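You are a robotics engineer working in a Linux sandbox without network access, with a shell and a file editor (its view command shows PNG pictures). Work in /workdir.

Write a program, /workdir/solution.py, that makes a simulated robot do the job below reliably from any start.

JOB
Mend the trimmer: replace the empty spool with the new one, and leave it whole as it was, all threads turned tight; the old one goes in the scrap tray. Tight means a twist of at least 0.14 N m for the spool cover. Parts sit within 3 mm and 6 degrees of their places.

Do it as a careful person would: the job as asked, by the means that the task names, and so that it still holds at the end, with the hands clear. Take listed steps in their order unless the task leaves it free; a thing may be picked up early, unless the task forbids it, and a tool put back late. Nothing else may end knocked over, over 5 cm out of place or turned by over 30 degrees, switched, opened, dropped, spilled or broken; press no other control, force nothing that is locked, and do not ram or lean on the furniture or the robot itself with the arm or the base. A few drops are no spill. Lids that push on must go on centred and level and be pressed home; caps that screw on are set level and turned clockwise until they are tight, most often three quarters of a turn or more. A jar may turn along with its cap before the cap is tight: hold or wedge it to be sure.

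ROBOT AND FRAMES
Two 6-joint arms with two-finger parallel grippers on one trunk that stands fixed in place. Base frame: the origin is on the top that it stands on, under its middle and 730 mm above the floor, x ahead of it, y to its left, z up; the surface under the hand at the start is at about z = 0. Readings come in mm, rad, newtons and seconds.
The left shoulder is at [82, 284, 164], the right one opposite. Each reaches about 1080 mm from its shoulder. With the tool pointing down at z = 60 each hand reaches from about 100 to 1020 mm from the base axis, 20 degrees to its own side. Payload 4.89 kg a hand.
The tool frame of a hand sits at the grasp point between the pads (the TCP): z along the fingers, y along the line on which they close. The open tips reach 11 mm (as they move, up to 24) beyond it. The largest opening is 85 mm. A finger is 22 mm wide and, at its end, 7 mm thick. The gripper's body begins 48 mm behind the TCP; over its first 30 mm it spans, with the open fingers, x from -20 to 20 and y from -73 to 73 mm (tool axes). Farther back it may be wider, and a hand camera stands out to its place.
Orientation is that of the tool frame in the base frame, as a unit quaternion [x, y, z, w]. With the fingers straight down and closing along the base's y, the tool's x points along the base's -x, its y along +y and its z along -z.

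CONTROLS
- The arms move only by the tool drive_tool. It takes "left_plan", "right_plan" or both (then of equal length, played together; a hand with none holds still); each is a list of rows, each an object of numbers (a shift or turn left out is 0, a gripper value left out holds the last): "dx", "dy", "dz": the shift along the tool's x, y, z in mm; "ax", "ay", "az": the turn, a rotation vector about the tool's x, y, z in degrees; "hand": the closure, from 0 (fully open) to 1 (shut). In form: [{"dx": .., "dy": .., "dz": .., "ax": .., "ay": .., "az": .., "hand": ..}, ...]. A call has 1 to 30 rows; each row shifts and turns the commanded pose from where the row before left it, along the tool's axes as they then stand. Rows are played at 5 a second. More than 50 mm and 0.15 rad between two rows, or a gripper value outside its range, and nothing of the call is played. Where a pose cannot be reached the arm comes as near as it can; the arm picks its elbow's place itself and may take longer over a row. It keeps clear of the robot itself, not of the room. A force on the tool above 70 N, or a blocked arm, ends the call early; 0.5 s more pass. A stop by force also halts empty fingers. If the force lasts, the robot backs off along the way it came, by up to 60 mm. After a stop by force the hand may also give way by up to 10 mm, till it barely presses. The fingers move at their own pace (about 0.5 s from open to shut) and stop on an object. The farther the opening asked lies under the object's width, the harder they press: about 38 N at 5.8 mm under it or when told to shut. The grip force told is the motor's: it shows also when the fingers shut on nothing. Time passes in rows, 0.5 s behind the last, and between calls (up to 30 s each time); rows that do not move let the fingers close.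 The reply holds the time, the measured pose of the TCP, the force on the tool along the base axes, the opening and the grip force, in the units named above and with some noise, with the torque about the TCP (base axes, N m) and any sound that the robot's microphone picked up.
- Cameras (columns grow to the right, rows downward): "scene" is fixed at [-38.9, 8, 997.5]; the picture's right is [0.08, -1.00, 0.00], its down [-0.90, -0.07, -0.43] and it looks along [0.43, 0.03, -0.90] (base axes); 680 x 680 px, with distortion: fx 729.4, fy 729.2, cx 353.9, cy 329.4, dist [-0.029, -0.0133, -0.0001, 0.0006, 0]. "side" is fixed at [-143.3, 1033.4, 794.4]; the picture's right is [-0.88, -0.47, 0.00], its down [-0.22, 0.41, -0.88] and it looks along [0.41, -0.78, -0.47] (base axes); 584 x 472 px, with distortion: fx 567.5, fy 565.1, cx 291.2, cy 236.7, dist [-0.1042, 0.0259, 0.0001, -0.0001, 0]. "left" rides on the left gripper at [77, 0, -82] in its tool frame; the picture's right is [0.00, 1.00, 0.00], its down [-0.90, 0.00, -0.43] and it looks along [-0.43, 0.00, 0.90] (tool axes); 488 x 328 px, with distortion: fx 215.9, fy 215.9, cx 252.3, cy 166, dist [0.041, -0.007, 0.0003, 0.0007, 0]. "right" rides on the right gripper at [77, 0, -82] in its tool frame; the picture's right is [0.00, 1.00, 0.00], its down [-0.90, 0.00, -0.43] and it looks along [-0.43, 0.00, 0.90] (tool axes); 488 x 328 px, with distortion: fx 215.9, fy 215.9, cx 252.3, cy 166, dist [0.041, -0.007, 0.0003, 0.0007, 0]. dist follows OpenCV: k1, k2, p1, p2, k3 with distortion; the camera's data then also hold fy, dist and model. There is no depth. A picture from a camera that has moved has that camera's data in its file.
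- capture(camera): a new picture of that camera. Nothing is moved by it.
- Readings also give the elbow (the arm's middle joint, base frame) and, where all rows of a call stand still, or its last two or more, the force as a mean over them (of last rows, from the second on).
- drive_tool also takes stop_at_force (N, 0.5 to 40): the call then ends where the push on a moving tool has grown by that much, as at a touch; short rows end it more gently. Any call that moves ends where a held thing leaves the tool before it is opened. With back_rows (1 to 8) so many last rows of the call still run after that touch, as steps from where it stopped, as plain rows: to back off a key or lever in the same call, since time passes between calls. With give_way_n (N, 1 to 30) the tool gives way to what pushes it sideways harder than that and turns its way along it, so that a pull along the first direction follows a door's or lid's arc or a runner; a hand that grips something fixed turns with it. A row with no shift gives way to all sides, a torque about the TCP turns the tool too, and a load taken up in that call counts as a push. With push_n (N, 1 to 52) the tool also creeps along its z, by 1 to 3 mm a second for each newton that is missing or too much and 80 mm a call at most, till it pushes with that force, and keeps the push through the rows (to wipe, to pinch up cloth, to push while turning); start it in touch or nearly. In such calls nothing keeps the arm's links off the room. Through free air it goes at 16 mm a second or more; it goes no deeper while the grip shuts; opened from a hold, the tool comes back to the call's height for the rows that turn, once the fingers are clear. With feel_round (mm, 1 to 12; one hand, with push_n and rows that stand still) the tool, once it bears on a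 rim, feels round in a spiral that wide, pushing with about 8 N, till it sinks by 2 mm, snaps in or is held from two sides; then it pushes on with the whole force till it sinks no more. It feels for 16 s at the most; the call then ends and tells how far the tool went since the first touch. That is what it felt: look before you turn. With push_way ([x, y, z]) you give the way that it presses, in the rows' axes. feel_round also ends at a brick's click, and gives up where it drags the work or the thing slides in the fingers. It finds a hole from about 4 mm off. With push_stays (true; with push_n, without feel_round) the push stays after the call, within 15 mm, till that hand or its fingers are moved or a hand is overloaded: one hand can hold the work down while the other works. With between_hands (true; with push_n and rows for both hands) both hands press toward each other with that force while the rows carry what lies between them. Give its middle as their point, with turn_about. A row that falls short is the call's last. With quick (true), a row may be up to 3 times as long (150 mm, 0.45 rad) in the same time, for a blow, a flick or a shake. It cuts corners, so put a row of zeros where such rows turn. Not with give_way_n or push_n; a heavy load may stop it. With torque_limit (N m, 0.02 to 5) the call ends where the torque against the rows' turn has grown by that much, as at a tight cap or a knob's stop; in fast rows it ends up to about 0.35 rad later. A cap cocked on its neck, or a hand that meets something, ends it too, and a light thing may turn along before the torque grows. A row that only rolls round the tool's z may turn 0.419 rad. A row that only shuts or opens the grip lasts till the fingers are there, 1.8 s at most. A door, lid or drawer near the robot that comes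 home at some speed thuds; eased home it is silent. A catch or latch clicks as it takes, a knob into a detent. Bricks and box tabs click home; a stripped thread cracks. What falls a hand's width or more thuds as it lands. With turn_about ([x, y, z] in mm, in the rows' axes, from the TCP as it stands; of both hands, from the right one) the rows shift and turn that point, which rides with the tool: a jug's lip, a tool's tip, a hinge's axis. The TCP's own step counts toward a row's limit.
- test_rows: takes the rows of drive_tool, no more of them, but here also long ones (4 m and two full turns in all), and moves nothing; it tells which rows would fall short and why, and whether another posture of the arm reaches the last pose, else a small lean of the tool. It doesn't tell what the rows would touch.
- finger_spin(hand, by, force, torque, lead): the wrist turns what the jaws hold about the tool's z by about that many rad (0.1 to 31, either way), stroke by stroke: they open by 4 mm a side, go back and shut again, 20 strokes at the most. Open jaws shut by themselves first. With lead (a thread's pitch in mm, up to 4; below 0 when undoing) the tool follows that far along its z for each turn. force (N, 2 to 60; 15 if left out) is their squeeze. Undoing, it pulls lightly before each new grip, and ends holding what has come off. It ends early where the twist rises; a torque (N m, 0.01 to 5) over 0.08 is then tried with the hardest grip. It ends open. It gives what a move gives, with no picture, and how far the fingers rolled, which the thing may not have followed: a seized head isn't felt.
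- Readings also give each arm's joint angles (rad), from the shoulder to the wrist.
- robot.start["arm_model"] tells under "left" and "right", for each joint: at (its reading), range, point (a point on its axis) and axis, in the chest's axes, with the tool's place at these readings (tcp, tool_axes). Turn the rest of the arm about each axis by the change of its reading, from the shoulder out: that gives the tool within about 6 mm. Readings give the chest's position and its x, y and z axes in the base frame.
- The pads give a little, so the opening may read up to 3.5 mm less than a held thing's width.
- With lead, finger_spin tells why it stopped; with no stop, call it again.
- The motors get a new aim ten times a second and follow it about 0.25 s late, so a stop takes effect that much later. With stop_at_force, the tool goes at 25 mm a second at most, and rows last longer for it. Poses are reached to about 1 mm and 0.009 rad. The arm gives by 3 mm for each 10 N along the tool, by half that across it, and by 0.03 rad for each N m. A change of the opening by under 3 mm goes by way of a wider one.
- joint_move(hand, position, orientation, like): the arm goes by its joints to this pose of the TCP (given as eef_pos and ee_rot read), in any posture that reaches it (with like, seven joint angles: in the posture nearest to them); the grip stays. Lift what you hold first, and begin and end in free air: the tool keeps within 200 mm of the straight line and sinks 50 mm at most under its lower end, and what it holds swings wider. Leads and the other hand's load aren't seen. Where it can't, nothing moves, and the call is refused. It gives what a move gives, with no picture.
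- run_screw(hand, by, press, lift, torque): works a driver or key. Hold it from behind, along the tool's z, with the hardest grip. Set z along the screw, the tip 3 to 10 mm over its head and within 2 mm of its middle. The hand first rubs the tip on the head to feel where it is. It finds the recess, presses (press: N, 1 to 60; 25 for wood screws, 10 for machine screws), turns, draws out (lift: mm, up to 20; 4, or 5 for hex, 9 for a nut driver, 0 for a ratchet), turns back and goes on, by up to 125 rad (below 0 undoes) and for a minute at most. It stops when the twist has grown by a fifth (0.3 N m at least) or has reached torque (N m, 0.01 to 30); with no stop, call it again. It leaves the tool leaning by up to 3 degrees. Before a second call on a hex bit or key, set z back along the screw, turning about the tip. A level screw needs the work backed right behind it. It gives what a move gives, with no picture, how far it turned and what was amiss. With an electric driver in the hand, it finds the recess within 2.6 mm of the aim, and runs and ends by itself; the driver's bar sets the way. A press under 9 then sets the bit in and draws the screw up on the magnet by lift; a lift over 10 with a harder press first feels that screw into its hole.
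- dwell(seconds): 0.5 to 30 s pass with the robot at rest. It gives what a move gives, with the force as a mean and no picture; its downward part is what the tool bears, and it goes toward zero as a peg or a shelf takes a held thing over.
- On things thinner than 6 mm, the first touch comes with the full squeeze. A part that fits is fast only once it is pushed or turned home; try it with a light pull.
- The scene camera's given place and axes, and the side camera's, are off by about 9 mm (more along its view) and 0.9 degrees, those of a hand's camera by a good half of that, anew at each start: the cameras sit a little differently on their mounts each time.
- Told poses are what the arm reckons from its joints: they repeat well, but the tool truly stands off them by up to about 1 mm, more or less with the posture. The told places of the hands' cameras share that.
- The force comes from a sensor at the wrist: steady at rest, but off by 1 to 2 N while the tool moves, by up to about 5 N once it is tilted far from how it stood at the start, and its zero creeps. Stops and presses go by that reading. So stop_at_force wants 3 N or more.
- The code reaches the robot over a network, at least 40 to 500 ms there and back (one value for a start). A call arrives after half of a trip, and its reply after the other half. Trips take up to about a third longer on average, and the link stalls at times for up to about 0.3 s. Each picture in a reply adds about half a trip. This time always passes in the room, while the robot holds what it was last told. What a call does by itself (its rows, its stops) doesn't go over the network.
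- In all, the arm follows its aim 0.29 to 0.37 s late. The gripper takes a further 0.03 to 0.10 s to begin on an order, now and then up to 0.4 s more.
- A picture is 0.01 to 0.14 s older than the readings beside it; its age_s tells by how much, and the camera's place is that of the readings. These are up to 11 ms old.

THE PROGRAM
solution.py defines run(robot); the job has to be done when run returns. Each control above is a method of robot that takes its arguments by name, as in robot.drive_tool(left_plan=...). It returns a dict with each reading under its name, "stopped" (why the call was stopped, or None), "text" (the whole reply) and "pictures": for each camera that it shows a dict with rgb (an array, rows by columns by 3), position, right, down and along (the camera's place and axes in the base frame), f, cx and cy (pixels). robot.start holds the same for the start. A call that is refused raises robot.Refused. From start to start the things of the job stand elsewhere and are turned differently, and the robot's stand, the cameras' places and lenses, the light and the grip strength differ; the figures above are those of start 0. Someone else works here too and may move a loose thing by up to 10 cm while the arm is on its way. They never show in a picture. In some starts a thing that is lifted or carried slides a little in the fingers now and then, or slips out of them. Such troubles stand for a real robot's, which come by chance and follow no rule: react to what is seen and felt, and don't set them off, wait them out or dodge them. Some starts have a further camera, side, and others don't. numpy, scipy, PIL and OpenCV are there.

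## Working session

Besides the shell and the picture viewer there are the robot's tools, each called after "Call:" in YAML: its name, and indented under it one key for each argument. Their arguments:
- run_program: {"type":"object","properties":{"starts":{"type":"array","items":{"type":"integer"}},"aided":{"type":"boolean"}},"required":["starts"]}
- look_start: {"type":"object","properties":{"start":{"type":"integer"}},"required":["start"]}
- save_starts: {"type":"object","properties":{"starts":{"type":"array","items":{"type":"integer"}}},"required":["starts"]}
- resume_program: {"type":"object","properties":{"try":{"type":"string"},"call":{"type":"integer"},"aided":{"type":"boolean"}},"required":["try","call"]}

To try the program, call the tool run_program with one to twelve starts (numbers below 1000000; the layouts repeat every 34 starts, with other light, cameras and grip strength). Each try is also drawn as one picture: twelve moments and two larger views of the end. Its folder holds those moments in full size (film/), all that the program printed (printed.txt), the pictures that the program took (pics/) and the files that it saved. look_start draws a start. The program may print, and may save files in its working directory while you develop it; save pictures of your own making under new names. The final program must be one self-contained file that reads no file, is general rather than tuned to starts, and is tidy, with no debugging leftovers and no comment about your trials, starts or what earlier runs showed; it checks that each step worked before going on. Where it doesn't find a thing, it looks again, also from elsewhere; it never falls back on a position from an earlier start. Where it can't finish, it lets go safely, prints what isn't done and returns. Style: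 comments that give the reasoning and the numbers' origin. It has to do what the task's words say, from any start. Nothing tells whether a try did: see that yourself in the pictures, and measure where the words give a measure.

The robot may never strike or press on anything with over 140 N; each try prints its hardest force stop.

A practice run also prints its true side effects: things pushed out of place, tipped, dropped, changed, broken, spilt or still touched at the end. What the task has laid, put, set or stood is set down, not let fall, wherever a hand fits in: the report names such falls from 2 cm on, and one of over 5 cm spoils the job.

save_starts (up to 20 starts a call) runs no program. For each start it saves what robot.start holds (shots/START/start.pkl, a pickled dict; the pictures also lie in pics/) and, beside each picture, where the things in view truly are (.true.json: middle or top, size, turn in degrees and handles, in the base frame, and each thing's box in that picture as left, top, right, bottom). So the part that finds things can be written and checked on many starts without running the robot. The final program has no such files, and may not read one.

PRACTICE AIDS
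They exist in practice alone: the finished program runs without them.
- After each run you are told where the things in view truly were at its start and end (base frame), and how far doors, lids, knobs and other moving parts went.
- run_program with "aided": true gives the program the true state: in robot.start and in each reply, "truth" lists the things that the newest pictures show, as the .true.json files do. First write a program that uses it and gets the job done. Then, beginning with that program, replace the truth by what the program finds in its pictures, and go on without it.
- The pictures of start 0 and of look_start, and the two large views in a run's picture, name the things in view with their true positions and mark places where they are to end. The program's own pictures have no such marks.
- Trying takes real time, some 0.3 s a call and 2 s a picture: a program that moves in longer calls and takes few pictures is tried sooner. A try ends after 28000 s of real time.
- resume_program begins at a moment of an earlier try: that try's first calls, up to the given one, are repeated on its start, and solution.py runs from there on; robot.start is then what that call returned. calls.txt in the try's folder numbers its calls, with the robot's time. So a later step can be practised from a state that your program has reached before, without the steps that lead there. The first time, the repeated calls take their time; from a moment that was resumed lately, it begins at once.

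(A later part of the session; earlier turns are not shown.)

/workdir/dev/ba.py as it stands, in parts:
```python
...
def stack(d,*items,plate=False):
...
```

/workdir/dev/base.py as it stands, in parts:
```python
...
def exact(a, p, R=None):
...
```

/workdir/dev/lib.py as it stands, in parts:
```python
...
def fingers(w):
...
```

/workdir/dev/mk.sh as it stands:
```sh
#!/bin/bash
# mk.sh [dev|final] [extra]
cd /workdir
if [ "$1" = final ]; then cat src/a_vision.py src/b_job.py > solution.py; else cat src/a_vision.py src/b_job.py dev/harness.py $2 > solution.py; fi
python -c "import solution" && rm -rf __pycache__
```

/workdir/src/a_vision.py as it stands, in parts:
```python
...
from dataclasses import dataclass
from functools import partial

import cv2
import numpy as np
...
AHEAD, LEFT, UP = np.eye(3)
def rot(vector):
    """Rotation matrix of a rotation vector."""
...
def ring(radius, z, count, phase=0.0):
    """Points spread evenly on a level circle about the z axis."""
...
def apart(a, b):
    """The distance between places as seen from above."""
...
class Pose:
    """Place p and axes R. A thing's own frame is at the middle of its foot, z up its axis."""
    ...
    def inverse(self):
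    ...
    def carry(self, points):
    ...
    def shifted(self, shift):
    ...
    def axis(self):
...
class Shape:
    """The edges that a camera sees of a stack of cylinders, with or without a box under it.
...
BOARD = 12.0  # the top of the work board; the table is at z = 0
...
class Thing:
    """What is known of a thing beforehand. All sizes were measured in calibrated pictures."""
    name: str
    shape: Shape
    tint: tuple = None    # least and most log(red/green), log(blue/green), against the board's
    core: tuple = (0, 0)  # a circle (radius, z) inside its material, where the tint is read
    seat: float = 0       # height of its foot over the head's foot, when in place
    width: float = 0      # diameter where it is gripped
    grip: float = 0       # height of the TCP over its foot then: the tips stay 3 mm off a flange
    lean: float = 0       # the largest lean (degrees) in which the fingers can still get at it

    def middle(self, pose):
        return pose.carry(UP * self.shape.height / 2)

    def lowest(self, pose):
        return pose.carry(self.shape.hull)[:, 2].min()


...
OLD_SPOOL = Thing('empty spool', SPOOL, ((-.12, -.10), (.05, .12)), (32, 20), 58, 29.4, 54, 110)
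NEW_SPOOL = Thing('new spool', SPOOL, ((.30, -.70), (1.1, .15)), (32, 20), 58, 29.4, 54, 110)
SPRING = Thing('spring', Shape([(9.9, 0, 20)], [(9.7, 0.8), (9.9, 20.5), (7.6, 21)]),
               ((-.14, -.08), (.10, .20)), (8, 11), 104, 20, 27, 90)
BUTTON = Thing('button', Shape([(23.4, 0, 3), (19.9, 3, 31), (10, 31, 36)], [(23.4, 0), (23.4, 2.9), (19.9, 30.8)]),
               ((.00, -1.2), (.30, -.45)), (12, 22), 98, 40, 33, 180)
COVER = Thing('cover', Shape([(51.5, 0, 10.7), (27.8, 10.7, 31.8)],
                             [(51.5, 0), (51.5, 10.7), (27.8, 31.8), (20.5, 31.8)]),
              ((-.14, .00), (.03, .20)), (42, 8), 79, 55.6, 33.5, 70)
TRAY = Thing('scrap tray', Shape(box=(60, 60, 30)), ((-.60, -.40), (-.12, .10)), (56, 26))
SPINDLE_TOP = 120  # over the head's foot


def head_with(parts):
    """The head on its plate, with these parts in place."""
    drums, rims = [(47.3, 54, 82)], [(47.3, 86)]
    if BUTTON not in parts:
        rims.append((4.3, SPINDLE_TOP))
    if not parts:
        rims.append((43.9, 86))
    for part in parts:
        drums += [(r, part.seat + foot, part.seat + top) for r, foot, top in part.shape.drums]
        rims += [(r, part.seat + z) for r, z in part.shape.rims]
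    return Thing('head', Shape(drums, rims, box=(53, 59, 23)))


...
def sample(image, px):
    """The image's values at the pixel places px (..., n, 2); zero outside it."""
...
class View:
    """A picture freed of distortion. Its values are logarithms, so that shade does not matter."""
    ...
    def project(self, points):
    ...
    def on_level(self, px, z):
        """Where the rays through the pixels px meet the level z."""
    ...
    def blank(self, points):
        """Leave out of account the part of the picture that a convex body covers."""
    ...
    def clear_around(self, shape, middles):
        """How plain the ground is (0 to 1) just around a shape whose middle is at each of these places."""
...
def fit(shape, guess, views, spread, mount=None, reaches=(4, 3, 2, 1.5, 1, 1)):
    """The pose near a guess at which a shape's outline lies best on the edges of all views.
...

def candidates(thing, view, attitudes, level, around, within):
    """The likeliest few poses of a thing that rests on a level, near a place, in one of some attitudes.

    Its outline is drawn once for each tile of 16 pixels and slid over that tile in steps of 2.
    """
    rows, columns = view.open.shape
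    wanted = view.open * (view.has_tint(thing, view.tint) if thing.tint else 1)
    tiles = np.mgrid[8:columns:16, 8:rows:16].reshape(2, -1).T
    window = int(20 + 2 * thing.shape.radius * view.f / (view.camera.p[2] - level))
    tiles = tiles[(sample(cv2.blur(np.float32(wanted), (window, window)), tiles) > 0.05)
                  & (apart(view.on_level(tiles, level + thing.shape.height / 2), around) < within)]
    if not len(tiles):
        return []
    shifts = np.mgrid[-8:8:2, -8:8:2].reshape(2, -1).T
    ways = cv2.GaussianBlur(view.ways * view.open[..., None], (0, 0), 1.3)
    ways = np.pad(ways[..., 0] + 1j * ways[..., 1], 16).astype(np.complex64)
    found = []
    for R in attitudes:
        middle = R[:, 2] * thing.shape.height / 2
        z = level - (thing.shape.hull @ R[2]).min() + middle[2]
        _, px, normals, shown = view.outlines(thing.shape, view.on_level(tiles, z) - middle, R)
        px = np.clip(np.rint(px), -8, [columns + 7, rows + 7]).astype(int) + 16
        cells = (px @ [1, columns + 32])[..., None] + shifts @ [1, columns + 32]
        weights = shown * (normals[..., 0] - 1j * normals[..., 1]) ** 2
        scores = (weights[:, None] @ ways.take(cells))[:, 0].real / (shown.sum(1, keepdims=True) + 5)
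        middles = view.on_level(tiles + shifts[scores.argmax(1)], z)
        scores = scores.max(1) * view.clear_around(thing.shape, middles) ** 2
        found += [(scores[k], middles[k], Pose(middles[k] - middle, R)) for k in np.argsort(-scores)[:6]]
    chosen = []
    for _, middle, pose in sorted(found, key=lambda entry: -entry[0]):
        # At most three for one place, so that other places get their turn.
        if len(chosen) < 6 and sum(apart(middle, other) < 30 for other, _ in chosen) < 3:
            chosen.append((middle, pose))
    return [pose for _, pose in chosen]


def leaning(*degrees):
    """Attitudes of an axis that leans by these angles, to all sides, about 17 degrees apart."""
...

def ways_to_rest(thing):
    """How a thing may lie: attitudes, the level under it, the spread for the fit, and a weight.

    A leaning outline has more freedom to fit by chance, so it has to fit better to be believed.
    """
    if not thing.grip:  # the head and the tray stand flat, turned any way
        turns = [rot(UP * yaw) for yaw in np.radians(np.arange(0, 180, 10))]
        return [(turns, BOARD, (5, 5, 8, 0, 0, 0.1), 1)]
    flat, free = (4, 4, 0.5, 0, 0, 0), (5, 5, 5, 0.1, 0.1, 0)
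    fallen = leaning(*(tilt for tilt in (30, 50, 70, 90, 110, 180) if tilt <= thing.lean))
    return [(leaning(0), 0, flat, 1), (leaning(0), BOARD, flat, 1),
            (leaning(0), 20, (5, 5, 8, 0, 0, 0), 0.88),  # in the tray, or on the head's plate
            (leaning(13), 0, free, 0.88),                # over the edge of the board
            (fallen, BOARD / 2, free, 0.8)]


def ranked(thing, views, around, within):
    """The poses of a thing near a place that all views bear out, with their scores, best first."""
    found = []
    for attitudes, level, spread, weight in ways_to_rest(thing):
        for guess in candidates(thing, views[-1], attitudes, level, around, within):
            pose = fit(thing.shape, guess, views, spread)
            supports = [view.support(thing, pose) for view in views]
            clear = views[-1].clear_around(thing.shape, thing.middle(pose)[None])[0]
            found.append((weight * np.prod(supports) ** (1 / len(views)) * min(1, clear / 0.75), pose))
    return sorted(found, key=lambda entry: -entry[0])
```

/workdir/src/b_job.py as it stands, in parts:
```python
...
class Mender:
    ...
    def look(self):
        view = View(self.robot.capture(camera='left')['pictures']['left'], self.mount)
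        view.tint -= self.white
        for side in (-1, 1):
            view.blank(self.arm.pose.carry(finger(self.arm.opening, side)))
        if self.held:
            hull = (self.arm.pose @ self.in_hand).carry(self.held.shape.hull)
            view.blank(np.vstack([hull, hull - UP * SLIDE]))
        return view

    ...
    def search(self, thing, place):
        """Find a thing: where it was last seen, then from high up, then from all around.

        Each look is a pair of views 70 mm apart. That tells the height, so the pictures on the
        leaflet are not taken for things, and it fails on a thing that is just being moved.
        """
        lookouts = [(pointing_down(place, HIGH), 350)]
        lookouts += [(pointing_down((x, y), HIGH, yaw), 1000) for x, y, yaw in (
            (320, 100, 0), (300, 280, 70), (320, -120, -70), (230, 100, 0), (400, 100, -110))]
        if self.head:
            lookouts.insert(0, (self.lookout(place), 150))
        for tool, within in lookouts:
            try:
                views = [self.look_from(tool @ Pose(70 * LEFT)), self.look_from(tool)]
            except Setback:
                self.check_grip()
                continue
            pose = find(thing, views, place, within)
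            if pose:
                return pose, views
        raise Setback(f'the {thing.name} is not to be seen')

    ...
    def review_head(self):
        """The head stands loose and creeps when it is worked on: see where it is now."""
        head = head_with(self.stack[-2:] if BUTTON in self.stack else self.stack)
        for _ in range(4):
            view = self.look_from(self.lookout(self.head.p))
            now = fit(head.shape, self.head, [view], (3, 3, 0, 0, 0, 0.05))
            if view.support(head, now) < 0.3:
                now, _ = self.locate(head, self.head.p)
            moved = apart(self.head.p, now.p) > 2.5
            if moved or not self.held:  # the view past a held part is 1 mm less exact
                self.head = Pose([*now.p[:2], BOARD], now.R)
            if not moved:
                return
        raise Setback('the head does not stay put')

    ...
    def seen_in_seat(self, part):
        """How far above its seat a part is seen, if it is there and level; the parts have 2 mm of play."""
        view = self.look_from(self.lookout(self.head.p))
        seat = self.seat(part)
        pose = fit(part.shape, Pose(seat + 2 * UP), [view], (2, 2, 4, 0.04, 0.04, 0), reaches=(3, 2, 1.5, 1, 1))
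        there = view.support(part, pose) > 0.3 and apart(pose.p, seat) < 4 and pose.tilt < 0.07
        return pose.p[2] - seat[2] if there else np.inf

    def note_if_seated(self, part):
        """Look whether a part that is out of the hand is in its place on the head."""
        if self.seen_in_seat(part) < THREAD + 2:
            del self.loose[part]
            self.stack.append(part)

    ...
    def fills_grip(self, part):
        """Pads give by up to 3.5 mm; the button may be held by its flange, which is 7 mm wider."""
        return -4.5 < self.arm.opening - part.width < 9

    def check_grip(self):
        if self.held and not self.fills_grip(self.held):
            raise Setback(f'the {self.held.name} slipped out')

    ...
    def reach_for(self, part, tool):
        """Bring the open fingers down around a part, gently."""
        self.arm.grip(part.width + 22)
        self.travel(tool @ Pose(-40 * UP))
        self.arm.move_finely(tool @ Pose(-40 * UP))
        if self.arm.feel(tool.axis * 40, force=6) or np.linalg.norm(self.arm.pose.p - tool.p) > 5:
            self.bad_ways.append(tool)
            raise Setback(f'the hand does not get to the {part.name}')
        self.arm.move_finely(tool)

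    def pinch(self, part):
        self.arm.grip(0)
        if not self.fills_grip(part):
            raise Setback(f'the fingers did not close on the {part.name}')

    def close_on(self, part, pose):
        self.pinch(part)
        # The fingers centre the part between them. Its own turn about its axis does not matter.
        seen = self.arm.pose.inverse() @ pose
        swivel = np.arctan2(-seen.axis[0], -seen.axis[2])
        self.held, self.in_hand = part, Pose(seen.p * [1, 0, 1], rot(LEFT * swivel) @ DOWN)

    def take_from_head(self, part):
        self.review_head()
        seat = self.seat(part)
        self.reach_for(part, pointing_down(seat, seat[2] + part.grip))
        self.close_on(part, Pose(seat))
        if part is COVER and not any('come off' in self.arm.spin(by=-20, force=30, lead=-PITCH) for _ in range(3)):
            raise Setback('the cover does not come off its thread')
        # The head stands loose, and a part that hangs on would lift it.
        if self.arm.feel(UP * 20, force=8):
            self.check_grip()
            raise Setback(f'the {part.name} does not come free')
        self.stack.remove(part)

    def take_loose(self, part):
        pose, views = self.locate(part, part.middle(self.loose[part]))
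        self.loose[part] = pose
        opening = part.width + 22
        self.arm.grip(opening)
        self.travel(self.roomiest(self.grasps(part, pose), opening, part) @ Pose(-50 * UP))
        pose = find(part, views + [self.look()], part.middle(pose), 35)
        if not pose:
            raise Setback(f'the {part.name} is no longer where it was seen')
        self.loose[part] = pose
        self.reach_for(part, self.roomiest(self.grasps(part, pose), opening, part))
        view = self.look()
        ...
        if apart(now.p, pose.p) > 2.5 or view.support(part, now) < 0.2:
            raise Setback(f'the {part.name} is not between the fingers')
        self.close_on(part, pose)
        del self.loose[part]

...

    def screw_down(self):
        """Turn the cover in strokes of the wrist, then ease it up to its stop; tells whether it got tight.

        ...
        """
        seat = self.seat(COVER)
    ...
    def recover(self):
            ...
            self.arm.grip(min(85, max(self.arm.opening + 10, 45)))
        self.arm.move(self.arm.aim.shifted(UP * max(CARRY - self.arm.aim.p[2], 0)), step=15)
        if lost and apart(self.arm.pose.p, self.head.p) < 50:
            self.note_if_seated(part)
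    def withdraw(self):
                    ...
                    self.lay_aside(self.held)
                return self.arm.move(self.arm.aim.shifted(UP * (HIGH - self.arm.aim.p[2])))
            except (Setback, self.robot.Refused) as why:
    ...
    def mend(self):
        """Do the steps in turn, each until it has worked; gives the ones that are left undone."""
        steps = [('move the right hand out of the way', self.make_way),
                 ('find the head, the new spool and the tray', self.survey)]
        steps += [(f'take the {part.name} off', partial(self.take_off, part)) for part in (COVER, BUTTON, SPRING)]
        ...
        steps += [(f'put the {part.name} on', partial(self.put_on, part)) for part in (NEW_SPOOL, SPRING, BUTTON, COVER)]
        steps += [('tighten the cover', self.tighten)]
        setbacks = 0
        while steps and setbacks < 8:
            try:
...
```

```bash
cd /workdir && python - <<'E'
s=open('src/a_vision.py').read()
def rep(a,b):
    global s
    assert s.count(a)==1,(a,s.count(a)); s=s.replace(a,b)
rep("""SPRING = Thing('spring', Shape([(9.9, 0, 20)], [(9.7, 0.8), (9.9, 20.5), (7.6, 21)]),
               ((-.14, -.08), (.10, .20)), (8, 11), 104, 20, 27, 90)
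""","""# The spring is see-through, so it has no tint of its own.
SPRING = Thing('spring', Shape([(9.9, 0, 20)], [(9.7, 0.8), (9.9, 20.5), (7.6, 21)]), None, None, 104, 20, 27, 90)
""")
rep("""    core: tuple = (0, 0)  # a circle""","""    core: tuple = None    # a circle""")
rep("""SPINDLE_TOP = 120  # over the head's foot
""","""WORK_BOARD = Thing('board', Shape(box=(140, 350, BOARD)))
HOUSING_TOP, SPINDLE_TOP = 86, 120  # over the head's foot
""")
rep("drums, rims = [(47.3, 54, 82)], [(47.3, 86)]","drums, rims = [(47.3, 54, 82)], [(47.3, HOUSING_TOP)]")
rep("rims.append((43.9, 86))","rims.append((43.9, HOUSING_TOP))")
rep('''def candidates(thing, view, attitudes, level, around, within):
    """The likeliest few poses of a thing that rests on a level, near a place, in one of some attitudes.

    Its outline is drawn once for each tile of 16 pixels and slid over that tile in steps of 2.
    """''','''def candidates(thing, view, attitudes, level, leeway):
    """The likeliest few poses of a thing that rests on a level, in one of some attitudes.

    Its outline is drawn once for each tile of 16 pixels and slid over that tile in steps of 2.
    leeway(places) tells how far places lie inside the space where its middle is sought.
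    """''')
rep("(apart(view.on_level(tiles, level + thing.shape.height / 2), around) < within)]","(leeway(view.on_level(tiles, level + thing.shape.height / 2)) > -20)]")
rep("""        scores = scores.max(1) * view.clear_around(thing.shape, middles) ** 2
""","""        scores = scores.max(1) * view.clear_around(thing.shape, middles) ** 2 * (leeway(middles) > 0)
""")
i=s.index("def ways_to_rest")
s=s[:i]+'''def ways_to_rest(thing):
    """How a thing may lie: attitudes, the level under it, the spread for the fit, and a weight.

    A leaning outline has more freedom to fit by chance, so it has to fit better to be believed.
    """
    if not thing.grip:  # the head and the tray stand flat, turned any way
        turns = [rot(UP * yaw) for yaw in np.radians(np.arange(0, 180, 10))]
        return [(turns, BOARD, (5, 5, 8, 0, 0, 0.1), 1)]
    flat, free = (4, 4, 0.5, 0, 0, 0), (5, 5, 5, 0.1, 0.1, 0)
    fallen = [tilt for tilt in (30, 50, 70, 90, 110, 180) if tilt <= thing.lean]
    return [(leaning(0), 0, flat, 1), (leaning(0), BOARD, flat, 1),
            (leaning(0), 20, (5, 5, 8, 0, 0, 0), 0.88),  # in the tray, or on the head's plate
            (leaning(13), 0, free, 0.88),                # over the edge of the board
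            (leaning(*fallen), BOARD / 2, free, 0.8),
            (leaning(0, 15), BOARD + max(thing.seat, HOUSING_TOP) + 8, (5, 5, 10, 0.1, 0.1, 0), 0.8),  # on the head
            (leaning(*fallen), BOARD + HOUSING_TOP, free, 0.8)]


def on_head(places):
    """Whether places are so high up that only the head can bear a thing there."""
    return places[..., 2] > BOARD + HOUSING_TOP - 10


def sightings(thing, views, leeway):
    """The poses of a thing that all views bear out, each with a score from 0 to 1."""
    for attitudes, level, spread, weight in ways_to_rest(thing):
        for guess in candidates(thing, views[-1], attitudes, level, leeway):
            pose = fit(thing.shape, guess, views, spread)
            middle = thing.middle(pose)
            if leeway(middle) > 0:
                support = np.prod([view.support(thing, pose) for view in views]) ** (1 / len(views))
                clear = 1 if on_head(middle) else views[-1].clear_around(thing.shape, middle[None])[0]
                yield weight * support * min(1, clear / 0.75), pose
'''
open('src/a_vision.py','w').write(s)
E
cat > /tmp/b1.py <<'E'


# ------------------------------------------------------------------------------------ the arm

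class Setback(Exception):
    """A step did not work out; it may when it is tried again."""


DOWN = np.diag([-1.0, 1.0, -1.0])  # the tool's axes with the fingers down, the camera toward the robot
LEAN = 0.68                        # leaning by 39 degrees, the tool still keeps its camera off the board
TURN = 135                         # degrees from DOWN, to either side, that are within the wrist's range


def pointing_down(place, z, yaw=0):
    """The pose of the tool over a place, turned by yaw degrees."""
    return Pose([place[0], place[1], z], rot(UP * np.radians(yaw)) @ DOWN)


def turned(a, b):
    """The angle between two sets of axes."""
    return np.arccos(np.clip((np.trace(a.T @ b) - 1) / 2, -1, 1))


def swivel(in_hand):
    """How far a part's axis is turned out of the tool's, about the line on which the fingers close."""
    return np.arctan2(-in_hand.axis[0], -in_hand.axis[2])


def fingertip(opening):
    """How far the tips reach past the TCP: 11 mm when open, 24 when shut, on links of 57.5 mm."""
    return np.sqrt(57.5 ** 2 - (opening / 2 - 5.5) ** 2) - 33


def finger(opening, side):
    """Corners of a convex body around a finger and its links, in the tool's frame."""
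    tip = fingertip(opening)
    corners = ((10, 0, tip), (10, 7, tip), (11, 0, tip - 38), (20, -3, -48), (20, 28, -48), (20, 28, -70), (20, -20, -70))
    return np.array([(face * x, side * (opening / 2 + y), z) for x, y, z in corners for face in (-1, 1)])


def hand(opening):
    """Points on the outside of the fingers, the gripper's body and the camera, in the tool's frame."""
    body = [(x, y, z) for x in (-20, 20) for y in (-73, -40, 0, 40, 73) for z in (-48, -78)]
    camera = [(x, y, -67) for x in (55, 100) for y in (-25, 25)]
    return np.vstack([finger(opening, -1), finger(opening, 1), body, camera, ring(45, -100, 12)])


def grasps(part, pose):
    """Tool poses that take a part, each with the swivel that it then has in the hand.

    The tool comes along the part's axis or, where both fingers are level, leans about their line.
    The tips then go higher on the part, by up to half a finger's width, and 3 mm past its axis.
    """
    toward = np.arctan2(pose.axis[1], pose.axis[0])
    tip = fingertip(part.width)
    for yaw in np.radians(np.arange(0, 360, 15)):
        axes = rot(UP * toward) @ rot(LEFT * pose.tilt) @ rot(UP * yaw)
        plumb = np.arctan2(axes[2, 0], axes[2, 2])
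        for s in [0, *(plumb + np.linspace(-LEAN, LEAN, 5) if abs(axes[2, 1]) < 0.25 else ())]:
            tips = Pose(pose.carry(UP * (part.grip - tip + 11 * abs(np.sin(s)))), axes @ rot(LEFT * s))
            tool = tips @ pointing_down((0, 0), tip - 3 * np.sin(s) ** 2)
            if tips.tilt < LEAN + 0.05 and turned(tool.R, DOWN) < np.radians(TURN):
                yield tool, abs(swivel(tool.inverse() @ pose))


def rows_between(start, goal, step, turn=0.13):
    """Rows along a straight line. Turns are reckoned from DOWN, so the wrist never winds up."""
    first, last = (Rotation.from_matrix(pose.R @ DOWN).as_rotvec() for pose in (start, goal))
    count = int(max(np.linalg.norm(goal.p - start.p) / step, np.linalg.norm(last - first) / turn)) + 1
    poses = [Pose(start.p + t * (goal.p - start.p), rot(first + t * (last - first)) @ DOWN)
             for t in np.linspace(0, 1, count + 1)]
    steps = [a.inverse() @ b for a, b in zip(poses, poses[1:])]
    return [dict(zip(('dx', 'dy', 'dz', 'ax', 'ay', 'az'),
                     map(float, [*s.p, *Rotation.from_matrix(s.R).as_rotvec(degrees=True)]))) for s in steps]


class Arm:
    """Moves one arm to poses. Rows add to the commanded pose, so that is kept as aim."""

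    def __init__(self, robot, side):
        self.robot, self.side, self.reply = robot, side, robot.start
        self.base = np.add(robot.start['chest position'], robot.start['arm_model'][side]['point'][0])
        self.aim = self.pose

    def reading(self, name):
        return np.array(self.reply[f'{self.side}_{name}'], float)

    @property
    def pose(self):
        return Pose(self.reading('eef_pos'), Rotation.from_quat(self.reading('ee_rot')).as_matrix())

    @property
    def opening(self):
        return float(self.reading('gripper_width'))

    def wrist(self, tool):
        """The middles of the three wrist housings at a tool pose; the offsets are the arm model's."""
        last = tool.p - 242 * tool.axis
        x, y, _ = last - self.base
        sideways = rot(UP * (np.arctan2(y, x) + np.arcsin(min(133 / np.hypot(x, y), 1)))) @ LEFT
        link = np.cross(tool.axis, sideways)
        middle = last - 100 * link / np.linalg.norm(link)
        return np.array([last, middle, middle + 127 * sideways])

    def reaches(self, poses):
        """Whether the arm can go through these poses from where it is."""
        rows = [row for a, b in zip([self.aim, *poses], poses) for row in rows_between(a, b, 150, 0.6)]
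        return 'fall short' not in self.robot.test_rows(**{f'{self.side}_plan': rows})['text']

    def play(self, rows, **options):
        """Drive the rows; tells whether something stopped them."""
        for first in range(0, len(rows), 30):
            plan = rows[first:first + 30]
            self.reply = self.robot.drive_tool(**{f'{self.side}_plan': plan}, **options)
            if self.reply['stopped']:
                self.aim = self.pose
                return True
            for row in plan:
                values = [row.get(name, 0) for name in ('dx', 'dy', 'dz', 'ax', 'ay', 'az')]
                self.aim = self.aim @ Pose(values[:3], rot(np.radians(values[3:])))
        return False

    def move(self, goal, step=30):
        """Go through free air; a last still row lets the arm come to rest."""
        if self.play(rows_between(self.aim, goal, step) + [{}]):
            raise Setback(f'the move was stopped: {self.reply["stopped"]}')
        if np.linalg.norm(self.pose.p - goal.p) > 6 or turned(self.pose.R, goal.R) > 0.1:
            self.aim = self.pose
            raise Setback('the arm does not reach the pose')

    def move_finely(self, goal):
        """The arm stops up to 1 mm off its aim, but reads its pose better than that: aim off."""
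        self.move(goal)
        for _ in range(3):
            if apart(self.pose.p, goal.p) < 0.45:
                break
            self.move(self.aim.shifted(0.8 * (goal.p - self.pose.p)))

    def rise_to(self, z):
        if self.aim.p[2] < z - 3:
            self.move(self.aim.shifted(UP * (z - self.aim.p[2])), step=15)

    def feel(self, shift, force=5):
        """Shift slowly; tells whether the hand met something on the way."""
        return self.play(rows_between(self.aim, self.aim.shifted(shift), 4), stop_at_force=force)

    def grip(self, opening):
        self.play([{'hand': float(np.clip(1 - opening / 85, 0, 1))}, {}, {}])

    def spin(self, **options):
        """finger_spin; tells why it stopped."""
        self.reply = self.robot.finger_spin(hand=self.side, **options)
        self.aim = self.pose
        return self.reply['stopped'] or ''


# ---------------------------------------------------------------------------------- the bench

HIGH = 330  # a TCP height over everything on the table, with the whole board in view


class Bench:
    """Keeps track of where things are, and of the room that is left between them."""

    def __init__(self, arm):
        self.arm = arm
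        self.head, self.board = None, None
        self.stack = [OLD_SPOOL, SPRING, BUTTON, COVER]  # the parts on the head, from below
        self.loose = {}                                  # the last known pose of each other thing
        self.decoys = []                                 # places where a part was seen but not got
        self.bad_ways = []                               # tool poses that did not get a part
        self.bad_spots = []                              # places where a part could not be set down

    def seat(self, part):
        return self.head.p + UP * part.seat

    def top(self):
        """The height of what sticks up highest from the head."""
        return BOARD + max([SPINDLE_TOP] + [part.seat + part.shape.height for part in self.stack])

    def behind_board(self, places):
        """How far places lie behind the board's far edge."""
        return self.board.inverse().carry(places)[..., 0] - 140

    def leeway(self, thing, around, within, places):
        """How far places lie inside the space near around where the middle of a thing can be.

        That leaves out the leaflet, the bolts on the head's plate and the other parts, which
        all have round outlines too.
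        """
        margins = [within - apart(places, around)]
        if thing.grip:
            off_plate = np.max(np.abs(self.head.inverse().carry(places)[..., :2]) - (60, 66), -1)
            margins += [np.where(on_head(places), 55 - apart(places, self.head.p), off_plate),
                        30 - self.behind_board(places)]
            margins += [apart(places, other.middle(pose)) - other.shape.radius
                        for other, pose in self.loose.items() if other not in (thing, TRAY)]
        return np.min(margins, 0)

    def find(self, thing, views, around, within):
        """The pose of a thing near a place that the views bear out best, if beyond chance.

        Chance fits score up to 0.28. They are no more likely than elsewhere at the spot where the
        thing was last seen, so less will do there; more is asked where the hand came back empty.
        """
        best, bar = None, 0.3
        for score, pose in sightings(thing, views, partial(self.leeway, thing, around, within)):
            middle = thing.middle(pose)
            score += 0.12 * (thing in self.loose and np.linalg.norm(middle - thing.middle(self.loose[thing])) < 8)
            score -= 0.15 * sum(apart(middle, decoy) < 15 for decoy in self.decoys)
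            if score > bar:
                best, bar = pose, score
        return best

    def posts(self, without):
        """What is in the hand's way, as upright cylinders (place, radius, top)."""
        posts = [(np.array([25, 0]), 50, HIGH),  # the bracket of the robot's trunk
                 (self.head.p, 52, BOARD + HOUSING_TOP), (self.head.p, 20, self.top())]
        posts += [(self.head.carry(np.array([x, y, 0])), 36, BOARD + 28) for x in (-28, 28) for y in (-33, 33)]
        # The plate's outline does not tell on which side the shaft sticks out, so both are kept clear.
        posts += [(self.head.carry(AHEAD * x), 18, BOARD + 60) for x in (-110, -80, 80, 110)]
        return posts + [(thing.middle(pose), thing.shape.radius, pose.carry(thing.shape.hull)[:, 2].max())
                        for thing, pose in self.loose.items() if thing is not without]

    def gaps(self, points, without):
        """How far points keep from the posts and from the leaflet, which stands 13 mm behind the
        board and leans back by 36 degrees."""
        leaflet = (13 - self.behind_board(points)) * np.cos(0.63) + points[:, 2] * np.sin(0.63)
        return np.min([leaflet] + [np.hypot(np.maximum(out, 0), np.maximum(over, 0)) + np.minimum(np.maximum(out, over), 0)
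                                   for place, r, top in self.posts(without)
                                   for out, over in [(apart(points, place) - r, points[:, 2] - top)]], 0)

    def best_first(self, ways, part):
        """Tool poses at a part, each given with a swivel, in the order of merit: hand and wrist
        clear of everything, the part straight in the hand, the wrist little turned."""
        points, costs = hand(part.width + 22), {}
        for tool, swivelled in ways:
            wrist = self.arm.wrist(tool)
            # The housings are 60 mm in radius, and meet the arm's own base within 225 mm of its axis.
            wrist_gaps = self.gaps(wrist, part) - 60
            gaps = np.minimum(self.gaps(tool.carry(points), part), self.gaps(tool.carry(points - 40 * UP), part))
            if wrist_gaps.min() > 0 and gaps.min() > -8 and apart(wrist[0], self.arm.base) > 228:
                failed = sum(apart(tool.p, bad.p) < 25 and turned(tool.R, bad.R) < 0.6 for bad in self.bad_ways)
                costs[tool] = ((np.maximum(15 - gaps, 0) ** 2).sum() + (np.maximum(30 - wrist_gaps, 0) ** 2).sum()
                               + 600 * failed + 600 * swivelled + 8 * turned(tool.R, DOWN) ** 2)
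        return sorted(costs, key=costs.get)

    def free_spot(self, part):
        """A place on the board near the head, with 45 mm to spare for the fingers or the most there is."""
        grid = np.mgrid[-140:141:5, -350:351:5, 1:2].reshape(3, -1).T * [1, 1, BOARD]
        places = self.board.carry(grid)
        # The hand cannot turn freely within 280 mm of the arm's base.
        posts = self.posts(part) + [(self.arm.base, 280, 0)] + [(spot, 20, 0) for spot in self.bad_spots]
        room = np.min([np.min((140, 350) - np.abs(grid[:, :2]), 1)]
                      + [apart(places, place) - r for place, r, _ in posts], 0) - max(part.shape.radius, 30)
        best = np.argmax(np.minimum(room, 45) - 0.1 * apart(places, self.head.p))
        if room[best] < 0:
            raise Setback('the board has no free spot')
        return places[best]
E
echo ok
```

```text
ok
```

```bash
cd /workdir && cat > /tmp/b2.py <<'E'


# ------------------------------------------------------------------------------------ the job

WIDE = 280     # TCP heights: with a third of the bench in view, and the spring still large enough;
CARRY = 215    # with a spool, which hangs 54 mm below, 13 mm over the whole head;
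LOOK = 190     # with the empty fingers well over the head
SLIDE = 16     # a part that slides farther than this between the pads drops out
THREAD = 5     # the cover rests this much higher until its 1.5 turns of 3 mm are screwed down
PITCH = 3


class Mender(Bench):
    """Does the job."""

    def __init__(self, robot):
        super().__init__(Arm(robot, 'left'))
        self.robot = robot
        self.mount, self.white = np.zeros(6), np.zeros(2, np.float32)
        self.held, self.in_hand = None, None  # a part, and its pose in the tool's frame

    # Moving

    def fills_grip(self, part):
        """Pads give by up to 3.5 mm; the button may be held by its flange, which is 7 mm wider."""
        return -4.5 < self.arm.opening - part.width < 9

    def check_grip(self):
        if self.held and not self.fills_grip(self.held):
            raise Setback(f'the {self.held.name} slipped out')

    def route(self, goal):
        """The poses on the way to a goal: up, across and down again, unless it is right below or above."""
        here = self.arm.aim
        if apart(here.p, goal.p) < 8 and turned(here.R, goal.R) < 0.22:
            return [goal]
        z = max(CARRY if self.held else LOOK, min(here.p[2], goal.p[2]))
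        return [pose.shifted(UP * (z - pose.p[2])) for pose in (here, goal) if pose.p[2] < z - 3] + [goal]

    def travel(self, goal):
        """Go there, at half speed on the way up and down, and make sure that a held part came along."""
        for pose in self.route(goal):
            self.arm.move(pose, step=15 if apart(pose.p, self.arm.aim.p) < 8 else 30)
            self.check_grip()

    def best_way(self, ways, part):
        """The best of some tool poses at a part that the arm can get to."""
        for tool in self.best_first(ways, part)[:20]:
            if self.arm.reaches(self.route(tool @ BACK) + [tool]):
                return tool
        raise Setback(f'the hand finds no room around the {part.name}')

    # Looking

    def look(self):
        view = View(self.robot.capture(camera='left')['pictures']['left'], self.mount)
        view.tint -= self.white
        for side in (-1, 1):
            view.blank(self.arm.pose.carry(finger(self.arm.opening, side)))
        if self.held:
            hull = (self.arm.pose @ self.in_hand).carry(self.held.shape.hull)
            view.blank(np.vstack([hull, hull - UP * SLIDE]))
        return view

    def look_from(self, tool):
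        self.travel(tool)
        return self.look()

    def lookout(self, place, z=None):
        """The pose for a look at a place, a close one unless a height is given.

        A held part hides the middle of the picture, so then the hand goes on until its camera,
        77 mm behind the TCP, is right over the place. It keeps off the leaflet and the robot.
        """
        if self.held:
            place = place + 85 * AHEAD
        if self.board:
            place = place - AHEAD * max(self.behind_board(place) - 50, 0)
        for post, radius in ((self.arm.base, 245), (TRUNK, 180)):
            place = post + (place - post) * max(1, radius / apart(place, post))
        return pointing_down(place, z or (CARRY if self.held else LOOK))

    def look_twice(self, place, z=None):
        """Views of a place from 70 mm apart. They tell the height, so the pictures on the leaflet
        are not taken for things, and they disagree on a thing that is just being moved."""
        aside = 70 * LEFT * np.sign(self.arm.base[1] / 2 - place[1])
        tools = [self.lookout(spot, z) for spot in (place + aside, place)]
        return [self.look_from(tool) for tool in tools if self.arm.reaches(self.route(tool))]

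    def glimpses(self, thing, place):
        """Poses of a thing as seen from high over a place, then over all the bench, nearest first."""
        middle = self.board.p if self.board else place
        spots = sorted((middle + (x, y, 0) for x in (-150, 0, 150) for y in (-250, 0, 250)), key=partial(apart, place))
        for spot, z in [(place, HIGH)] + [(spot, WIDE) for spot in spots]:
            pose = self.find(thing, self.look_twice(spot, z), spot, 400)
            if pose:
                yield pose

    def locate(self, thing, place):
        """See a thing from right above, at a place or else wherever it is; gives its pose and those views."""
        for spot in chain([place], map(thing.middle, self.glimpses(thing, place))):
            for _ in range(3):
                views = self.look_twice(spot)
                pose = self.find(thing, views, spot, 150)
                if not pose:
                    break
                if apart(thing.middle(pose), spot) < 40:
                    return pose, views
                spot = thing.middle(pose)
        self.decoys.clear()
        raise Setback(f'the {thing.name} is not to be seen')

    def calibrate(self, whole, rough):
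        """Measure the camera's mount and the head's pose together; tells whether all views agree.

        A shift of the camera on its mount turns with the hand, while the head stays put: views
        with the hand turned both ways, and from two heights, tell the two apart.
        """
        views = [self.look_from(pointing_down(rough.p, z, yaw))
                 for z, yaw in ((200, -110), (260, 0), (200, 110), (200, 0))]
        places = [max((fit(whole.shape, rough.shifted(shift), [view], (8, 8, 10, 0, 0, 0.03), reaches=(8, 6, 4, 3, 2))
                       for shift in [0, *ring(8, 0, 5)]), key=partial(view.support, whole)).p
                  for view in views]
        equations = np.vstack([np.c_[AHEAD, LEFT, -view.told.R] for view in views])
        x, y, *shift = np.linalg.lstsq(equations, np.ravel(places - UP * BOARD), rcond=None)[0]
        mount = np.r_[shift, 0, 0, 0]
        head = fit(whole.shape, Pose([x, y, BOARD], rough.R), views, (3, 3, 0, 0, 0, 0.03), mount)
        if min(view.support(whole, head) for view in views) < 0.35:
            return False
        self.mount, self.head = mount, head
        return True

    def find_head(self):
        """The search begins over the middle of what the left hand reaches."""
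        whole = head_with(self.stack[2:])
        if not any(self.calibrate(whole, rough) for rough in self.glimpses(whole, np.array([320, 100, 0]))):
            raise Setback('the head is not to be seen')

    def survey(self):
        """See where the board, the new spool and the tray are. The board's tint is taken as white."""
        views = [self.look_from(pointing_down(self.head.p - shift, HIGH)) for shift in ((20, 0, 0), (70, 70, 0))]
        white = np.median(sample(views[0].tint, views[0].project(self.head.carry(ring(110, 0, 36)))), 0)
        self.white += white
        for view in views:
            view.tint -= white
        boards = [fit(WORK_BOARD.shape, Pose(self.head.p + (0, y, -BOARD)), views, (20, 40, 0, 0, 0, 0.03),
                      reaches=(14, 10, 6, 4, 2, 1.5)) for y in (0, -50, 50)]
        supports = [np.mean([view.support(WORK_BOARD, board) for view in views]) for board in boards]
        if max(supports) < 0.25:
            raise Setback('the edges of the board are not to be seen')
        self.board = boards[np.argmax(supports)]
        for thing in (NEW_SPOOL, TRAY):
            self.loose[thing] = self.find(thing, views, self.head.p, 600) or self.locate(thing, self.head.p)[0]

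    def review_head(self):
        """The head stands loose and creeps when it is worked on: see where it is now.

        The view past a held part may be 3 mm off, so it only tells of a real shove.
        """
        head = head_with(self.stack[-2:] if BUTTON in self.stack else self.stack)
        for _ in range(4):
            view = self.look_from(self.lookout(self.head.p))
            now = fit(head.shape, self.head, [view], (3, 3, 0, 0, 0, 0.05))
            if view.support(head, now) < 0.3:
                now, _ = self.locate(head, self.head.p)
            moved = apart(self.head.p, now.p) > (4.5 if self.held else 2.5)
            if moved or not self.held:
                self.head = Pose([*now.p[:2], BOARD], now.R)
            if not moved:
                return
        raise Setback('the head does not stay put')

    def seen_in_seat(self, part):
        """How far above its seat a part is seen, if it is there and level; the parts have 2 mm of play."""
        view = self.look_from(self.lookout(self.head.p))
        seat = self.seat(part)
        pose = fit(part.shape, Pose(seat + 2 * UP), [view], (2, 2, 4, 0.04, 0.04, 0), reaches=(3, 2, 1.5, 1, 1))
        there = view.support(part, pose) > 0.3 and apart(pose.p, seat) < 4 and pose.tilt < 0.07
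        return pose.p[2] - seat[2] if there else np.inf

    def note_if_seated(self, part):
        """Look whether a part that is out of the hand is in its place on the head."""
        if self.seen_in_seat(part) < THREAD + 2:
            del self.loose[part]
            self.stack.append(part)

    def in_tray(self, part):
        """Look whether a part stands on the tray's floor. Inside its 112 mm, a spool has 19 mm to shift."""
        self.loose[TRAY], views = self.locate(TRAY, self.loose[TRAY].p)
        pose = self.find(part, views, self.loose[TRAY].p, 24)
        self.loose[part] = pose or self.loose[part]
        return pose is not None and pose.tilt < 0.2

    # Taking

    def reach_for(self, part, tool):
        """Bring the open fingers down around a part, gently."""
        self.arm.grip(part.width + 22)
        self.travel(tool @ BACK)
        self.arm.move_finely(tool @ BACK)
        if not self.arm.feel(-tool.R @ BACK.p, force=6):
            self.arm.move_finely(tool)
        if np.linalg.norm(self.arm.pose.p - tool.p) > 4:
            raise Setback(f'the hand does not get to the {part.name}')

    def pinch(self, part):
        self.arm.grip(0)
        if not self.fills_grip(part):
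            raise Setback(f'the fingers did not close on the {part.name}')

    def close_on(self, part, pose):
        """The fingers centre the part between them. Its own turn about its axis does not matter."""
        self.pinch(part)
        seen = self.arm.pose.inverse() @ pose
        self.held, self.in_hand = part, Pose(seen.p * [1, 0, 1], rot(LEFT * swivel(seen)) @ DOWN)

    def take_from_head(self, part):
        self.review_head()
        seat = self.seat(part)
        self.reach_for(part, pointing_down(seat, seat[2] + part.grip))
        self.close_on(part, Pose(seat))
        if part is COVER and not any('come off' in self.arm.spin(by=-20, force=30, lead=-PITCH) for _ in range(3)):
            raise Setback('the cover does not come off its thread')
        # The head stands loose, and a part that hangs on would lift it.
        if self.arm.feel(UP * 20, force=8):
            self.check_grip()
            raise Setback(f'the {part.name} does not come free')
        self.stack.remove(part)

    def take_loose(self, part):
        """Take a part from where it lies. It is seen anew at each stage, as it may be moved meanwhile."""
        pose, views = self.locate(part, part.middle(self.loose[part]))
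        self.loose[part] = pose
        # Both count against this place and this way until the part is in the hand.
        self.decoys.append(part.middle(pose))
        self.bad_ways.append(self.best_way(grasps(part, pose), part))
        self.arm.grip(part.width + 22)
        self.travel(self.bad_ways[-1] @ BACK)
        pose = self.find(part, views + [self.look()], part.middle(pose), 20)
        if not pose:
            raise Setback(f'the {part.name} is no longer where it was seen')
        self.loose[part] = pose
        self.reach_for(part, self.best_way(grasps(part, pose), part))
        view = self.look()
        now = fit(part.shape, pose, [view], (2, 2, 0, 0, 0, 0), reaches=(3, 2, 1))
        if apart(now.p, pose.p) > 2.5 or view.support(part, now) < 0.2:
            raise Setback(f'the {part.name} is not between the fingers')
        self.close_on(part, pose)
        del self.loose[part]
E
echo
```

```text
(no output)
```

```bash
cd /workdir && python - <<'E'
s=open('/tmp/b2.py').read()
s=s[:s.index("    def take_loose(self, part):")]
s+='''    def pick_up(self, part, views):
        """Take a loose part. It is seen anew at each stage, as it may be moved meanwhile."""
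        pose = self.loose[part]
        self.arm.grip(part.width + 22)
        self.travel(self.best_way(grasps(part, pose), part) @ BACK)
        pose = self.find(part, views + [self.look()], part.middle(pose), 20)
        if not pose:
            raise Setback(f'the {part.name} is no longer where it was seen')
        self.reach_for(part, self.best_way(grasps(part, pose), part))
        view = self.look()
        now = fit(part.shape, pose, [view], (2, 2, 0, 0, 0, 0), reaches=(3, 2, 1))
        if apart(now.p, pose.p) > 2.5 or view.support(part, now) < 0.2:
            raise Setback(f'the {part.name} is not between the fingers')
        self.close_on(part, pose)

    def take_loose(self, part):
        self.loose[part], views = self.locate(part, part.middle(self.loose[part]))
        try:
            self.pick_up(part, views)
        except Setback:
            self.decoys.append(part.middle(self.loose[part]))
            self.bad_ways.append(self.arm.pose)
            raise
        del self.loose[part]
        self.decoys, self.bad_ways = [], []

    def take(self, part):
        """Get a part straight into the hand, from wherever it is."""
        if part in self.stack:
            self.take_from_head(part)
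        elif self.held is not part:
            self.take_loose(part)
        if abs(swivel(self.in_hand)) > 0.15:
            self.lay_aside(part)
            raise Setback(f'the {part.name} was askew in the hand, and is set down for a new grip')

    # Putting

    def tool_for(self, place, yaw=0, tilt=0):
        """The tool pose that has the held part on a place, as near to a tilt as the tool's lean allows."""
        s = swivel(self.in_hand)
        part = Pose(place, rot(UP * np.radians(yaw)) @ rot(LEFT * (s - np.clip(s - tilt, -LEAN, LEAN))))
        return part.shifted(UP * (place[2] - self.held.lowest(part))) @ self.in_hand.inverse()

    def lower(self, tool, free):
        """Lower the held part from so far over a tool pose until it bears; tells how far above the pose that is."""
        self.travel(tool.shifted(UP * free))
        self.arm.move_finely(tool.shifted(UP * free))
        bears = self.arm.feel(-UP * (free + 15))
        self.check_grip()
        if not bears:
            raise Setback(f'the {self.held.name} finds nothing to stand on')
        return self.arm.pose.p[2] - tool.p[2]

    def goes_home(self, tool, free):
        """Lower the held part to its seat. It has to pass rims with about 1 mm to spare; where it
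        catches on one it feels round for the way, and is then lowered along the middle again."""
        above = self.lower(tool, free)
        while above > 2:
            self.arm.play([{}] * 5, push_n=8, feel_round=3)
            self.check_grip()
            caught, above = above, self.arm.pose.p[2] - tool.p[2]
            if above > 2:
                above = self.lower(tool, above + 1)
                if above > caught - 1.5:
                    return False
        return True

    def let_go(self):
        part, self.held = self.held, None
        self.loose[part] = self.arm.pose @ self.in_hand
        self.arm.grip(part.width + 22)
        self.arm.move(self.arm.aim @ BACK, step=15)

    def lay_aside(self, part):
        """Set the held part down on a free spot. Within 23 degrees of upright it rights itself. If
        the tool cannot bring it that far, it is laid flat, its top away from the head for a new grip."""
        spot, s = self.free_spot(part), swivel(self.in_hand)
        tilt = np.sign(s) * np.pi / 2 if abs(s) > LEAN + 0.4 else 0
        tools = [self.tool_for(spot, yaw, tilt) for yaw in range(-120, 121, 15)]
        if tilt:
            tools = sorted(tools, key=lambda tool: (tool @ self.in_hand).axis @ (self.head.p - spot))[:5]
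        self.bad_spots.append(spot)  # until it has borne the part
        if self.lower(self.best_way([(tool, 0) for tool in tools], part), 50) > SLIDE + 3:
            raise Setback(f'the spot for the {part.name} is not free')
        self.bad_spots.pop()
        self.let_go()

    # The steps

    def make_way(self):
        """The right hand starts over the board; it waits high over its own side of the table."""
        right = Arm(self.robot, 'right')
        right.play([{}])
        right.aim = right.pose
        right.move(pointing_down((400, -400), 500))

    def take_off(self, part):
        self.take(part)
        self.lay_aside(part)

    def scrap(self, part):
        if part in self.loose and self.in_tray(part):
            return
        self.take(part)
        tray = self.loose[TRAY] = self.locate(TRAY, self.loose[TRAY].p)[0]
        # The tray's floor is 4 mm thick and its rim 30 mm high.
        if self.lower(self.tool_for(tray.p), 35 + SLIDE) > 7 + SLIDE:
            raise Setback(f'the {part.name} does not get into the tray')
        self.let_go()
        if not self.in_tray(part):
            raise Setback(f'the {part.name} is not in the tray')

    def put_on(self, part):
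        if part not in self.stack:
            self.take(part)
            self.review_head()
            seat = self.seat(part) + UP * THREAD * (part is COVER)
            if not self.goes_home(self.tool_for(seat), self.top() + SLIDE - seat[2]):
                # It is stuck, or it has slid in the fingers. A new grip mends both.
                self.lay_aside(part)
                raise Setback(f'the {part.name} does not go home, and is set down for a new grip')
            self.let_go()
            self.note_if_seated(part)
            if part not in self.stack:
                raise Setback(f'the {part.name} does not sit in its place')
        self.review_head()

'''
old=open('dev/b_job_v2.py').read()
tail=old[old.index("    def screw_down(self):"):]
def rep(t,a,b):
    assert t.count(a)==1,(a,t.count(a)); return t.replace(a,b)
tail=rep(tail,"        self.arm.move(self.arm.aim.shifted(UP * max(CARRY - self.arm.aim.p[2], 0)), step=15)\n","        self.arm.rise_to(CARRY)\n")
tail=rep(tail,"return self.arm.move(self.arm.aim.shifted(UP * (HIGH - self.arm.aim.p[2])))","return self.arm.rise_to(HIGH)")
tail=rep(tail,"""self.make_way),
                 ('find the head, the new spool and the tray', self.survey)]""","""self.make_way), ('find the head', self.find_head),
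                 ('find the board, the new spool and the tray', self.survey)]""")
tail=rep(tail,"""        steps += [('tighten the cover', self.tighten)]
""","""        steps += [('tighten the cover', self.tighten),
                  ('see that the empty spool is still in the tray', partial(self.scrap, OLD_SPOOL))]
""")
tail=rep(tail,"setbacks < 8","setbacks < 12")
b1=open('/tmp/b1.py').read()
b1=rep(b1,"""TURN = 135                         # degrees from DOWN, to either side, that are within the wrist's range
""","""TURN = 2.37                        # 135 degrees from DOWN, to either side, are within the wrist's range
BACK = Pose(-45 * UP)              # this far back along the tool, the fingertips are clear of any part
""")
b1=rep(b1,"< np.radians(TURN):","< TURN:")
b1=rep(b1,"points - 40 * UP","points + BACK.p")
b1=rep(b1,"apart(tool.p, bad.p) < 25","apart(tool.p, bad.p) < 50")
b1=rep(b1,"""HIGH = 330  # a TCP height over everything on the table, with the whole board in view
""","""HIGH = 330                    # a TCP height over everything on the table, with the whole board in view
TRUNK = np.array([25, 0, 0])  # the middle of the robot's own bracket
""")
b1=rep(b1,"""[(np.array([25, 0]), 50, HIGH),  # the bracket of the robot's trunk
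                 (self.head.p""","""[(TRUNK, 50, HIGH), (self.head.p""")
b1=rep(b1,"""        best, bar = None, 0.3
        for score, pose in sightings(thing, views, partial(self.leeway, thing, around, within)):""","""        best, bar = None, 0.3
        for score, pose in sightings(thing, views, partial(self.leeway, thing, around, within)) if views else ():""")
b1=rep(b1,"""        leaflet = (13 - self.behind_board(points)) * np.cos(0.63) + points[:, 2] * np.sin(0.63)
        return np.min([leaflet] + [np.hypot(np.maximum(out, 0), np.maximum(over, 0)) + np.minimum(np.maximum(out, over), 0)
                                   for place, r, top in self.posts(without)
                                   for out, over in [(apart(points, place) - r, points[:, 2] - top)]], 0)
""","""        gaps = (13 - self.behind_board(points)) * np.cos(0.63) + points[:, 2] * np.sin(0.63)
        for place, radius, top in self.posts(without):
            out, over = apart(points, place) - radius, points[:, 2] - top
            gaps = np.minimum(gaps, np.where((out > 0) & (over > 0), np.hypot(out, over), np.maximum(out, over)))
        return gaps
""")
open('src/b_job.py','w').write(b1+s+tail)
a=open('src/a_vision.py').read()
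a=rep(a,"from functools import partial\n","from functools import partial\nfrom itertools import chain\n")
a=rep(a,"""            if leeway(middle) > 0:
""","""            # A leaning fit that comes out upright is left to the upright ones, which are more exact.
            if leeway(middle) > 0 and (on_head(middle) or not 0 < pose.tilt * spread[3] < 0.01):
""")
open('src/a_vision.py','w').write(a)
E
dev/mk.sh final; wc -l solution.py
```

```text
1111 solution.py
```

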